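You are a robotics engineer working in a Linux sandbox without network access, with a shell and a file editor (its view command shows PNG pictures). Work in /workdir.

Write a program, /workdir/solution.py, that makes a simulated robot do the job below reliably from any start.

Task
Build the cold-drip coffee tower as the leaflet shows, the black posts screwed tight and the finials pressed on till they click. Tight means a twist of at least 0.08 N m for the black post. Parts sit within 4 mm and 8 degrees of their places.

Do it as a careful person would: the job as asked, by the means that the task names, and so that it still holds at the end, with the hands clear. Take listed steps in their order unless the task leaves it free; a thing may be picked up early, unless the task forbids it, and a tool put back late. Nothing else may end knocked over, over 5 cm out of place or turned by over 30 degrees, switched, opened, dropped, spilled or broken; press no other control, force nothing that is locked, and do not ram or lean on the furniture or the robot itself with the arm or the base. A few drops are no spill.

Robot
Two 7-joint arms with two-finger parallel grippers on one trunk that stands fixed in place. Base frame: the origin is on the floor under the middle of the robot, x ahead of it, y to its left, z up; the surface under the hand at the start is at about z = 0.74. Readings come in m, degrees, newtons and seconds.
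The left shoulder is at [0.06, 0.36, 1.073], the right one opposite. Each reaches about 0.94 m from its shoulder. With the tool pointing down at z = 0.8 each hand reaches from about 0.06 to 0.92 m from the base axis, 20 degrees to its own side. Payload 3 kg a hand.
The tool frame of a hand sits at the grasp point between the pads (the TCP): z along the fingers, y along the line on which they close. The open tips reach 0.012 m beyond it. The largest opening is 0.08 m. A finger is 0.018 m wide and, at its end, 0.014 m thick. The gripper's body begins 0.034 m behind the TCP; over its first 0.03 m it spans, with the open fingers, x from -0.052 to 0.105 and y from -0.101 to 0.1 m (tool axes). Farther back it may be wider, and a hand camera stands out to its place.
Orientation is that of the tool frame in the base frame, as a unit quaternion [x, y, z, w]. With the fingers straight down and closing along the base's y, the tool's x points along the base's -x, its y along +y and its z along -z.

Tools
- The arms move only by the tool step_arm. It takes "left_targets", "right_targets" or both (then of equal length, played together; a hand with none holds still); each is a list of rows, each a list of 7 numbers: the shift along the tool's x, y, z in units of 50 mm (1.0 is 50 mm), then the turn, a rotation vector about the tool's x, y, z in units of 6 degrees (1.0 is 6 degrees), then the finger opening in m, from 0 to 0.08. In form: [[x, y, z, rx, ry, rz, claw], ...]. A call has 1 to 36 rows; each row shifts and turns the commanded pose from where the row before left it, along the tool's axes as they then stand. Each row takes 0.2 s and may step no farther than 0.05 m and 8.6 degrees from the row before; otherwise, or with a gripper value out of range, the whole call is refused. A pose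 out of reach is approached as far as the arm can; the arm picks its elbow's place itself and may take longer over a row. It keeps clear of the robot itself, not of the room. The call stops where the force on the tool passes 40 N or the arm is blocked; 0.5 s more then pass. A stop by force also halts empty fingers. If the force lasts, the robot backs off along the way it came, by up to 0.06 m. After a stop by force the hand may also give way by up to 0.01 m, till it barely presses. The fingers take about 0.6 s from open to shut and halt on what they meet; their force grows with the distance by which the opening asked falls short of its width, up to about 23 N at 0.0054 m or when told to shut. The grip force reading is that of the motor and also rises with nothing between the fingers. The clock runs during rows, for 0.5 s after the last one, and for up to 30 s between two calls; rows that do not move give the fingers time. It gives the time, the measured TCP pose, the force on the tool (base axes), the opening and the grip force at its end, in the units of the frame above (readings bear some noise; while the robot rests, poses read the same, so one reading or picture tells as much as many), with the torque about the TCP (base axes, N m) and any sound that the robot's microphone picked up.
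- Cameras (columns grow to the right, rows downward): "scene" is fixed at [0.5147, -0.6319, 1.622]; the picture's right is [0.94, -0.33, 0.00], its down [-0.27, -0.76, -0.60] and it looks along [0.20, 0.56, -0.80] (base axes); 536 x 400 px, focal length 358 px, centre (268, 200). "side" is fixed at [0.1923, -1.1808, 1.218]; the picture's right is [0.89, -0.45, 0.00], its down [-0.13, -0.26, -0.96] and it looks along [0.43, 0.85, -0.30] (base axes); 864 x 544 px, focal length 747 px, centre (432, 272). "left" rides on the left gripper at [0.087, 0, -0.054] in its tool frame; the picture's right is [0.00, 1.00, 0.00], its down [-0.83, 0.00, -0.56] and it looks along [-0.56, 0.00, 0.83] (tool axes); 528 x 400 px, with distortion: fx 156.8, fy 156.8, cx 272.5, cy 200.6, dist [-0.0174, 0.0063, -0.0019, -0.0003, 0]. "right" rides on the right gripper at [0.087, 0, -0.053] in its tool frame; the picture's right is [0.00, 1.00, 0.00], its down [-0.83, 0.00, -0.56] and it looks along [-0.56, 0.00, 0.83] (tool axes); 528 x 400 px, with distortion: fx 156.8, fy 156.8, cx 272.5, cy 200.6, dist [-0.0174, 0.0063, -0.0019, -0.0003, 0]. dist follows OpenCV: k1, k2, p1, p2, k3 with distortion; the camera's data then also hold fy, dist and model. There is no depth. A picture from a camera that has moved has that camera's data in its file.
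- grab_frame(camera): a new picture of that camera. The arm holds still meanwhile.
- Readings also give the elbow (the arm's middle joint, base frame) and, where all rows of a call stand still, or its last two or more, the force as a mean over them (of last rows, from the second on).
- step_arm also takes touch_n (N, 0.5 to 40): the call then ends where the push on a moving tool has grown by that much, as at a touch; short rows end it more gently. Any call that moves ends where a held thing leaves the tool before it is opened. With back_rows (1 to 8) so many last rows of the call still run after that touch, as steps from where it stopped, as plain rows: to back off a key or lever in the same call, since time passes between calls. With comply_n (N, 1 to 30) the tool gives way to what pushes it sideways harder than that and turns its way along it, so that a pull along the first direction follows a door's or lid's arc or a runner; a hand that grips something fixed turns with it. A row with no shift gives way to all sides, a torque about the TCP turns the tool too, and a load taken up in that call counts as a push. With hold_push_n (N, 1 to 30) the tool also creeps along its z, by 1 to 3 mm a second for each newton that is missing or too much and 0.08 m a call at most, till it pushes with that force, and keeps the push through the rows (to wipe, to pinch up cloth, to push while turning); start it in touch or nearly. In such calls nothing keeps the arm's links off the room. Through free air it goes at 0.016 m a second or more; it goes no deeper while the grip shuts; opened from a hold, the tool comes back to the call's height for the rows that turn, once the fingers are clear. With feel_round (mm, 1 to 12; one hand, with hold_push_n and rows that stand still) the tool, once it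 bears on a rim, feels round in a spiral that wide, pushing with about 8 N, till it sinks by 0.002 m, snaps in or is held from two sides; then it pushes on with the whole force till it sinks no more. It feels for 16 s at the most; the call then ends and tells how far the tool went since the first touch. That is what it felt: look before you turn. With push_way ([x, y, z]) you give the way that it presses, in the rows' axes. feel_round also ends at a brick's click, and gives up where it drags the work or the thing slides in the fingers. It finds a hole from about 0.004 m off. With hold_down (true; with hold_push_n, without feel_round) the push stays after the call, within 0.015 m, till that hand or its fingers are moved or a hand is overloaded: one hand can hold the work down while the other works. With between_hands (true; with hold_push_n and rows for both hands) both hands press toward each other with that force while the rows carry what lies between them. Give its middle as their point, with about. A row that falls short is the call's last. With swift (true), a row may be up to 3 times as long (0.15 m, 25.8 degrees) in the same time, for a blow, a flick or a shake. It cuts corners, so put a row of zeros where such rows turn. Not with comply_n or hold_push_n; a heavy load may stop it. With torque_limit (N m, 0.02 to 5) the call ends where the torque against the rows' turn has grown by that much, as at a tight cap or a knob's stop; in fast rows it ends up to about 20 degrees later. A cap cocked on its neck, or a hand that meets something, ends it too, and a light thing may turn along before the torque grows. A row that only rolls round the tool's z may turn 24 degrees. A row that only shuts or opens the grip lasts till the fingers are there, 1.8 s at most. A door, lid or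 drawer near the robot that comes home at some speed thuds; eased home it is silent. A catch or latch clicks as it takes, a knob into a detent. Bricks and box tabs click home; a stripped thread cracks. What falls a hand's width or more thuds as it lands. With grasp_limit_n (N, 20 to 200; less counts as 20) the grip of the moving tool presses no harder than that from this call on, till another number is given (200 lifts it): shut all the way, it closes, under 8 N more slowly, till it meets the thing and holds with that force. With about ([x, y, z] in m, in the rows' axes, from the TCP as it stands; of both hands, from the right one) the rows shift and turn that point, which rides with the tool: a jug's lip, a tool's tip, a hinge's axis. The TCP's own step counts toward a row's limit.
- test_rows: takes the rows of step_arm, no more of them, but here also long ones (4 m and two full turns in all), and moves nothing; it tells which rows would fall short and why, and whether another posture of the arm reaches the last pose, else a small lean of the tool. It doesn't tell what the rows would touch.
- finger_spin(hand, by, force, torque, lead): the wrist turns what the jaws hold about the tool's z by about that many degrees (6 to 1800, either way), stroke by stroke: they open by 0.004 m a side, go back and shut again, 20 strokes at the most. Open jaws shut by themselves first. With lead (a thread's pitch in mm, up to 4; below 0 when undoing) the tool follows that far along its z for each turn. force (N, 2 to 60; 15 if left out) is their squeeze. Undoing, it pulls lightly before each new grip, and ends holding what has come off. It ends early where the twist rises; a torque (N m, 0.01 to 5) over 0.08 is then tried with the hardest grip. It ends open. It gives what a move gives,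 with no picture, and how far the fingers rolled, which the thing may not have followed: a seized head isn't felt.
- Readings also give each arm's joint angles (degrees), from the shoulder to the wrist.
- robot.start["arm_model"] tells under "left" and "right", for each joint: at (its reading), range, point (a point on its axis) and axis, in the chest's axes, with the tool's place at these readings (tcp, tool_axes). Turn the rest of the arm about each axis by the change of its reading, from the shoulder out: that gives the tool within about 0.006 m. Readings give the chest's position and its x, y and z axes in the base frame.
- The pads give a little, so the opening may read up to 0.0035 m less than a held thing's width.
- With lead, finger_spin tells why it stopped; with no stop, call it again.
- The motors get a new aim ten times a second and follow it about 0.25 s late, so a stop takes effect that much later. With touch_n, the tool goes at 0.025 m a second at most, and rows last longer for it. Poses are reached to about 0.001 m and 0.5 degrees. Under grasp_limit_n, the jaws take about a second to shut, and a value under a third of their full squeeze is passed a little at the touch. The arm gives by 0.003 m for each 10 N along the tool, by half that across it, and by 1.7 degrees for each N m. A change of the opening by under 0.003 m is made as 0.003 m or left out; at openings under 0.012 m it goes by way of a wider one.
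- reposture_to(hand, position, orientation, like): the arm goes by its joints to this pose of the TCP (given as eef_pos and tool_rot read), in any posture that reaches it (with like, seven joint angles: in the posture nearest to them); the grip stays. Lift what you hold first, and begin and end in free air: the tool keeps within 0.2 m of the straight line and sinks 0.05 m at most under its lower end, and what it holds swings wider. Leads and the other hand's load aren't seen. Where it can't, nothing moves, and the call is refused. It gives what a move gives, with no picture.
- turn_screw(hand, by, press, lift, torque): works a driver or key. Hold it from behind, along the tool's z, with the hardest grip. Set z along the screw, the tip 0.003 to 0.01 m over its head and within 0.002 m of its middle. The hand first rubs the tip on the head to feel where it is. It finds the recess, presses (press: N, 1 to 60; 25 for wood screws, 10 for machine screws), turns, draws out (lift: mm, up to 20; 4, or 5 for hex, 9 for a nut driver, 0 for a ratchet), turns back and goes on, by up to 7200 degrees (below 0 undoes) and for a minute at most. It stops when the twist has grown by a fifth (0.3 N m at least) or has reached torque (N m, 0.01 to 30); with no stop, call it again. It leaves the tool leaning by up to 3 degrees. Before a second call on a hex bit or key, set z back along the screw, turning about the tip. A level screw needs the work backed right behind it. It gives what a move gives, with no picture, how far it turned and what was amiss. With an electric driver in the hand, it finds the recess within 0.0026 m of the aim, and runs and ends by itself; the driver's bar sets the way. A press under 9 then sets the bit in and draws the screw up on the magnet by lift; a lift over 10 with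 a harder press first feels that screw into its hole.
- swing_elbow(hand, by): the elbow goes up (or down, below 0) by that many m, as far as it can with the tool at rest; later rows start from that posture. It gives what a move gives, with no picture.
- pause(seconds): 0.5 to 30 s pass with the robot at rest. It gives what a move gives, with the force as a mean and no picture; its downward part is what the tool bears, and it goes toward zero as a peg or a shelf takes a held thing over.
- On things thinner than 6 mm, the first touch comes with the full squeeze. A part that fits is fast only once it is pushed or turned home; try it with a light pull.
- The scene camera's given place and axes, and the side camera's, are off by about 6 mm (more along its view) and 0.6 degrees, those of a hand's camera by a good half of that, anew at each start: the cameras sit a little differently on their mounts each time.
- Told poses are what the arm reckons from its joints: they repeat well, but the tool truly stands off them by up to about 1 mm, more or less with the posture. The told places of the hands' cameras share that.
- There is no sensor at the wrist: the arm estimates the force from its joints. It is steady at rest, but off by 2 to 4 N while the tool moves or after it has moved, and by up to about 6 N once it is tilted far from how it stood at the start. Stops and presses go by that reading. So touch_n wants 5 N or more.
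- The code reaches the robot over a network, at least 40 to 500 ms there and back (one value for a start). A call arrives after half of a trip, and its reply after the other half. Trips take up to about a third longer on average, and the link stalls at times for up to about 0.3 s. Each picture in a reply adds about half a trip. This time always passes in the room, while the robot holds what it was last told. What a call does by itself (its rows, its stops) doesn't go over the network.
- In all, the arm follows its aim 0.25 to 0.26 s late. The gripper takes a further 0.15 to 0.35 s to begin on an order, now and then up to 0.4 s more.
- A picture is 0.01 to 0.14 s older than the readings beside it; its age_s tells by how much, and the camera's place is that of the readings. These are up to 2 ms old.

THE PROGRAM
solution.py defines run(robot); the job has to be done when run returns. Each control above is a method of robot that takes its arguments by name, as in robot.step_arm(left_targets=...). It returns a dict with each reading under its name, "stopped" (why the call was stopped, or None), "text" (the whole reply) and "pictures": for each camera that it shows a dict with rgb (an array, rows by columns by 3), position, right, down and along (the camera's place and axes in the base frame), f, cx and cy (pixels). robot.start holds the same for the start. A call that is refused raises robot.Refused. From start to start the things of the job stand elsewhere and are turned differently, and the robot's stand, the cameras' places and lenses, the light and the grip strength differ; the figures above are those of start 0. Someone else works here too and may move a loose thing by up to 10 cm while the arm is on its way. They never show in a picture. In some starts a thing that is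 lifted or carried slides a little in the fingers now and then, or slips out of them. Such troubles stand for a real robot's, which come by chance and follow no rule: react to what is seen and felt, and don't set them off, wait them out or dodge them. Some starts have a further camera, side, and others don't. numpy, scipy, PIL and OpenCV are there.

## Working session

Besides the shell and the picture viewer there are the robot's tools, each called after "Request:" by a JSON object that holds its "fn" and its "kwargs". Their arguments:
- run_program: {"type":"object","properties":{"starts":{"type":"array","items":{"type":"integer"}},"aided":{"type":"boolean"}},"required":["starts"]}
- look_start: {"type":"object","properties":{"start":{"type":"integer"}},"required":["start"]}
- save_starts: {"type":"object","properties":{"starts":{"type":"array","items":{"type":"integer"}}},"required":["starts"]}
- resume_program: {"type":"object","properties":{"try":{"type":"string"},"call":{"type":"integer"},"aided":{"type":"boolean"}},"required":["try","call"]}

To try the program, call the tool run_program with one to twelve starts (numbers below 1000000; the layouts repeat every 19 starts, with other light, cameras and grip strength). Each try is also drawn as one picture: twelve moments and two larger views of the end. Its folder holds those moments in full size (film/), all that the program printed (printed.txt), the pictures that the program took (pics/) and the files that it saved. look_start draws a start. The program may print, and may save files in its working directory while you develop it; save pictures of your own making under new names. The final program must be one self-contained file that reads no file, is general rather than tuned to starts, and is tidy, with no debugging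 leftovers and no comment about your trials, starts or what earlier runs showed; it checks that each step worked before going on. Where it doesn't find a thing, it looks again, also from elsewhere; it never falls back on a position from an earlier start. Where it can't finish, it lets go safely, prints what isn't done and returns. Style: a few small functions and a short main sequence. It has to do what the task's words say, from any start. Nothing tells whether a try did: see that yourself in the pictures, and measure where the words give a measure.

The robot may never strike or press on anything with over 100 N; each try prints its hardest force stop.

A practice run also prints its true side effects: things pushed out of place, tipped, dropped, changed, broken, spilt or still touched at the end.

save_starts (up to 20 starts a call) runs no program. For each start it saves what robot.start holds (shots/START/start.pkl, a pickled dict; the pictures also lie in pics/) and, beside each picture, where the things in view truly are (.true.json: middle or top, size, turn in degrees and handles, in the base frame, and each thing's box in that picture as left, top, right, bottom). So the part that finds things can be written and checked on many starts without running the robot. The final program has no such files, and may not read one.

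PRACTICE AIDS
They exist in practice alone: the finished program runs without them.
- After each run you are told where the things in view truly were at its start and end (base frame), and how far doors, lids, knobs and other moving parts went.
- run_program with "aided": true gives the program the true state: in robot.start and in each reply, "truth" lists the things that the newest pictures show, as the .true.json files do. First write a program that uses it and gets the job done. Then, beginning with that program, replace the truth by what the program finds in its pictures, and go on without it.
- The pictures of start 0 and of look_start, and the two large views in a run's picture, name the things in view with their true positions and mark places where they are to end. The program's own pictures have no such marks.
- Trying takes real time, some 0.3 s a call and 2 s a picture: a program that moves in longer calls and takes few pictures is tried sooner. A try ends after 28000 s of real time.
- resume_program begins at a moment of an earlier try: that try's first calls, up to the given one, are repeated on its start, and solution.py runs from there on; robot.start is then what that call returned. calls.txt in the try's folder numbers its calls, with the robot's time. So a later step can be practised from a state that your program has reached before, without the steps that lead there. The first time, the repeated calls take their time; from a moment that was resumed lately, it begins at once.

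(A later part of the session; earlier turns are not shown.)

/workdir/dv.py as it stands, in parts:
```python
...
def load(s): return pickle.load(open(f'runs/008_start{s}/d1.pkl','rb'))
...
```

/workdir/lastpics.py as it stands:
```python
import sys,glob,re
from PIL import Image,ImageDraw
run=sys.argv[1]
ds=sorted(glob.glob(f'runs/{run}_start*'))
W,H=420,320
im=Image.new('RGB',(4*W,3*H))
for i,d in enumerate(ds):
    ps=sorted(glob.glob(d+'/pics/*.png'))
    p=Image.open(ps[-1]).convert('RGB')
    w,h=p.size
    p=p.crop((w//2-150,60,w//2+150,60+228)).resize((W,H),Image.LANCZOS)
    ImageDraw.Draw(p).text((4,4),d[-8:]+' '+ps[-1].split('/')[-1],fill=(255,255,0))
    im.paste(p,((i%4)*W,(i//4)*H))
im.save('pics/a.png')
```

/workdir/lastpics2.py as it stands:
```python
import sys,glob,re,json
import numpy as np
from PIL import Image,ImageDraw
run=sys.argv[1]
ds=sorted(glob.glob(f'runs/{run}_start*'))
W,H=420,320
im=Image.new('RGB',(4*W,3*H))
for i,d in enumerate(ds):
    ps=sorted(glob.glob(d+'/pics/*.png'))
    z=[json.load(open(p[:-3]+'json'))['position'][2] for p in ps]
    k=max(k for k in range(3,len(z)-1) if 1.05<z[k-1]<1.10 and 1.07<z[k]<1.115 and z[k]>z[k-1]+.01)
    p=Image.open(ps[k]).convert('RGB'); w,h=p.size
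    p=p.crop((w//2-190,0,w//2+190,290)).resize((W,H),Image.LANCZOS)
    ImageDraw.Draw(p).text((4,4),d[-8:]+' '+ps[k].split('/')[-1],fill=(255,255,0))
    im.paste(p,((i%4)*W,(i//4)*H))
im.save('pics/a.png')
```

```bash
cd /workdir; python lastpics.py 025; cp pics/a.png pics/end025.png; python lastpics2.py 025; cp pics/a.png pics/fin025.png; python - <<'E'
import glob,json
ps=sorted(glob.glob('runs/025_start217/pics/*.png'))
for p in ps[28:]:
    j=json.load(open(p[:-3]+'json')); print(p.split('/')[-1],[round(v,2) for v in j['position']],end=' | ')
E
```

```text
088_left.png [0.58, 0.04, 0.94] | 098_left.png [0.72, 0.03, 0.98] | 101_left.png [0.72, 0.29, 0.97] | 110_left.png [0.68, -0.04, 0.94] | 120_left.png [0.61, -0.03, 0.98] | 123_right.png [0.68, -0.26, 0.92] | 129_right.png [0.61, -0.05, 0.92] | 136_right.png [0.59, -0.05, 0.94] | 140_left.png [0.49, 0.24, 0.84] | 146_left.png [0.63, 0.01, 0.97] | 153_left.png [0.61, 0.01, 0.97] | 156_right.png [0.71, -0.45, 0.89] | 162_right.png [0.61, -0.08, 0.99] | 167_right.png [0.61, -0.08, 0.99] | 171_right.png [0.61, -0.08, 0.99] | 177_right.png [0.6, -0.08, 1.0] | 179_right.png [0.59, -0.43, 0.88] | 187_right.png [0.61, -0.08, 1.04] | 198_right.png [0.69, -0.33, 0.84] | 205_right.png [0.61, -0.08, 1.01] | 211_right.png [0.6, -0.08, 1.02] | 214_left.png [0.62, 0.36, 0.94] | 221_left.png [0.67, -0.01, 1.03] | 228_left.png [0.66, -0.0, 1.07] | 230_left.png [0.68, 0.34, 0.95] | 236_left.png [0.58, 0.04, 1.03] | 242_left.png [0.57, 0.04, 1.06] | 245_left.png [0.73, 0.29, 0.95] | 252_left.png [0.68, -0.04, 1.03] | 258_left.png [0.69, -0.03, 1.07] | 260_left.png [0.67, 0.11, 0.84] | 266_left.png [0.64, 0.02, 1.06] | 273_left.png [0.64, 0.03, 1.06] | 276_right.png [0.46, -0.17, 0.85] | 282_right.png [0.68, -0.07, 1.06] | 288_right.png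 [0.67, -0.08, 1.08] | 296_right.png [0.46, -0.04, 0.85] | 302_right.png [0.58, -0.04, 1.06] | 308_right.png [0.57, -0.04, 1.08] | 316_right.png [0.58, -0.47, 0.89] | 323_right.png [0.61, -0.44, 0.87] | 329_right.png [0.67, -0.36, 0.85] | 336_right.png [0.58, -0.13, 1.06] | 342_right.png [0.57, -0.14, 1.08] | 350_right.png [0.51, -0.5, 0.93] | 356_right.png [0.61, -0.08, 1.13] | 362_right.png [0.6, -0.08, 1.14] | 364_right.png [0.48, -0.33, 0.84] | 372_right.png [0.61, -0.08, 1.14] | 378_right.png [0.6, -0.08, 1.15] | 380_right.png [0.64, -0.29, 0.96] | 386_right.png [0.61, -0.08, 1.25] | 390_right.png [0.61, -0.08, 1.25] | 394_right.png [0.61, -0.08, 1.25] | 398_right.png [0.61, -0.08, 1.25] | 406_right.png [0.6, -0.08, 1.17] | 
```

View /workdir/pics/end025.png

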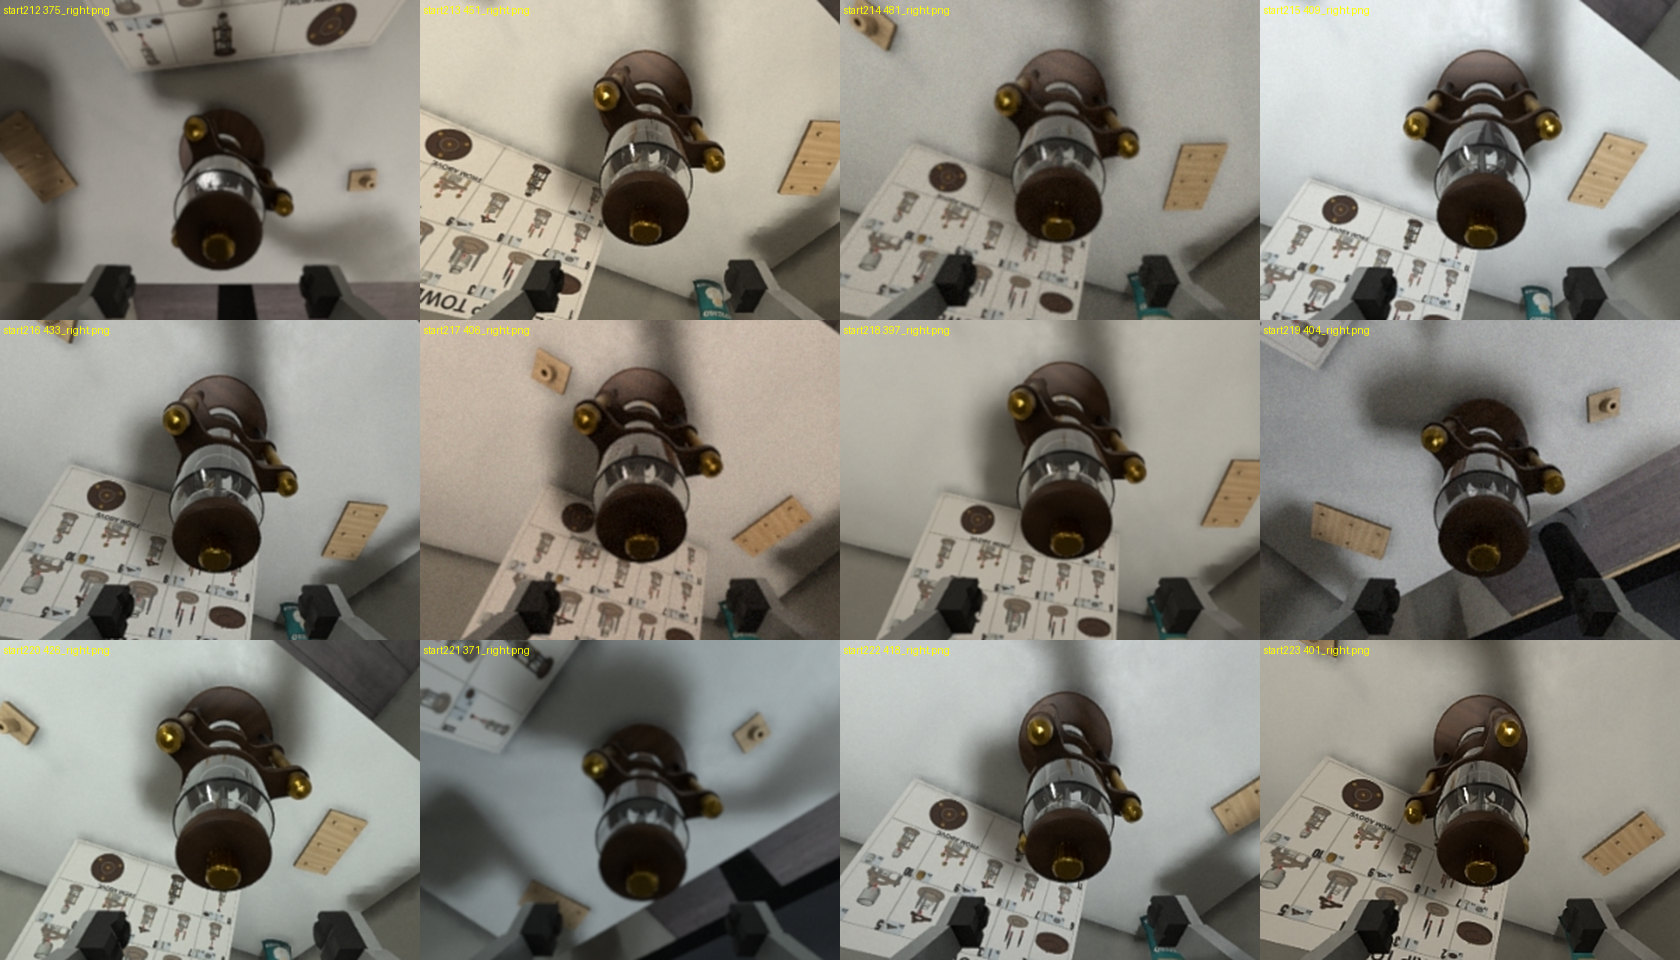

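View /workdir/pics/fin025.png

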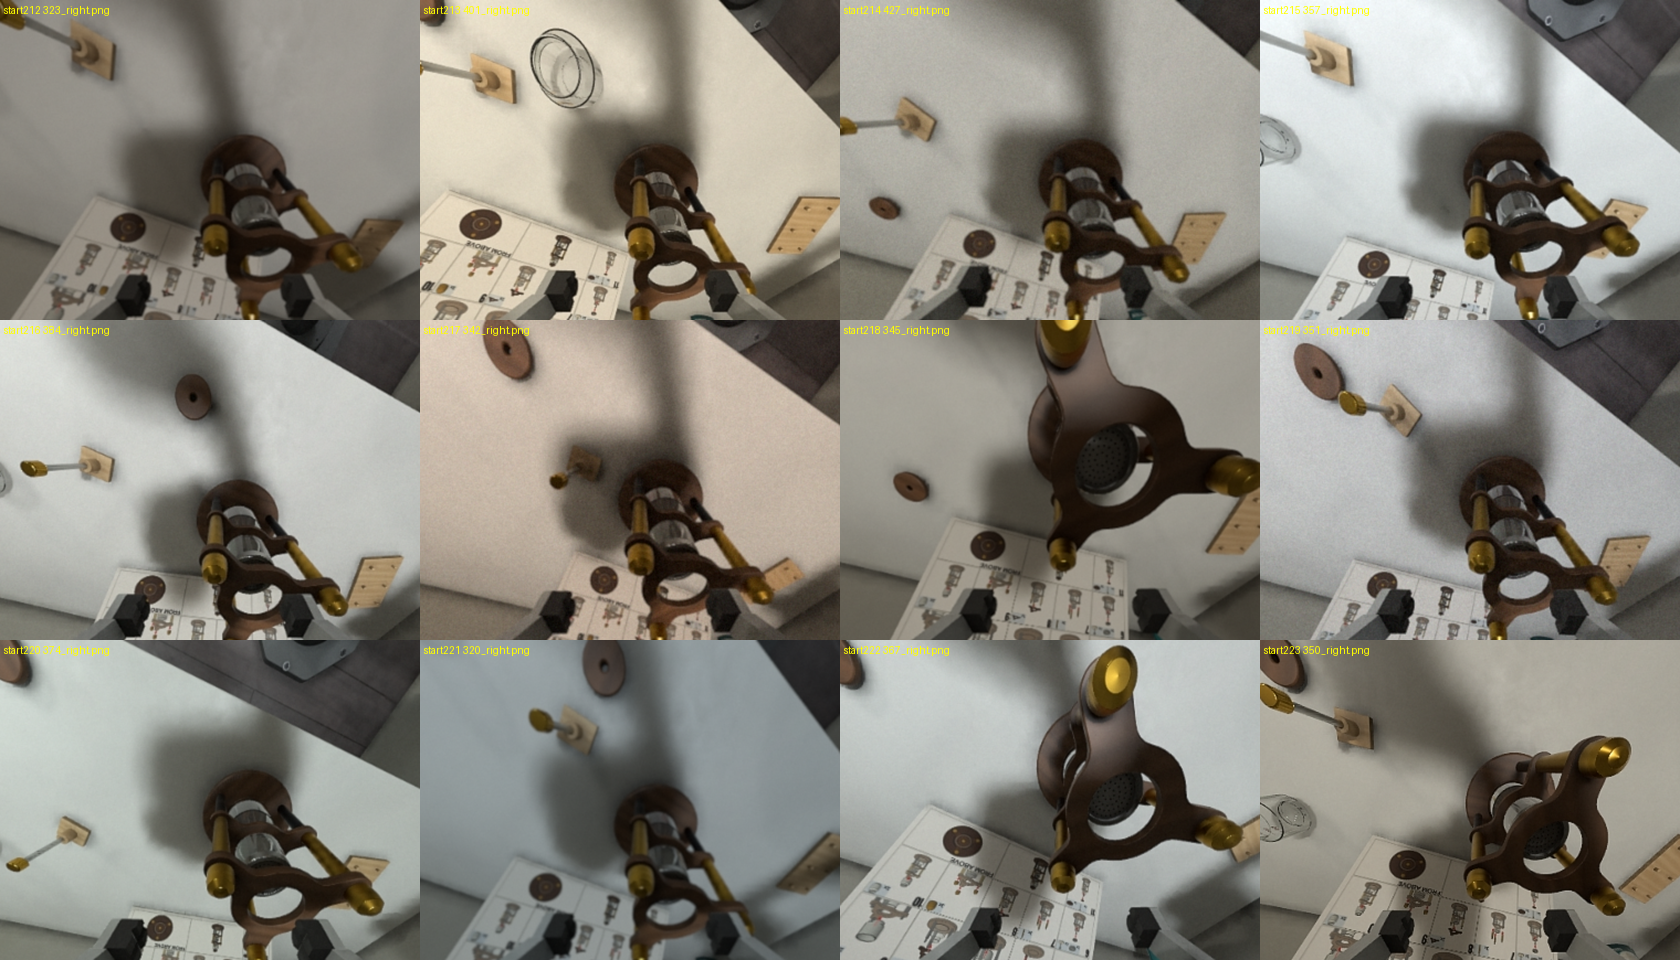

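```bash
cd /workdir && python - <<'E'
from PIL import Image,ImageDraw
d='runs/025_start217/pics/'
names=['177_right','187_right','205_right','211_right','228_left','258_left','386_right','398_right']
W,H=440,400
im=Image.new('RGB',(4*W,2*H))
for i,n in enumerate(names):
    p=Image.open(d+n+'.png').convert('RGB'); w,h=p.size
    p=p.crop((w//2-100,90,w//2+120,290)).resize((W,H),Image.LANCZOS).point(lambda v:int(255*(v/255)**0.7))
    ImageDraw.Draw(p).text((4,4),n,fill=(255,255,0)); im.paste(p,((i%4)*W,(i//4)*H))
im.save('pics/a.png')
E
```

```text
(no output)
```

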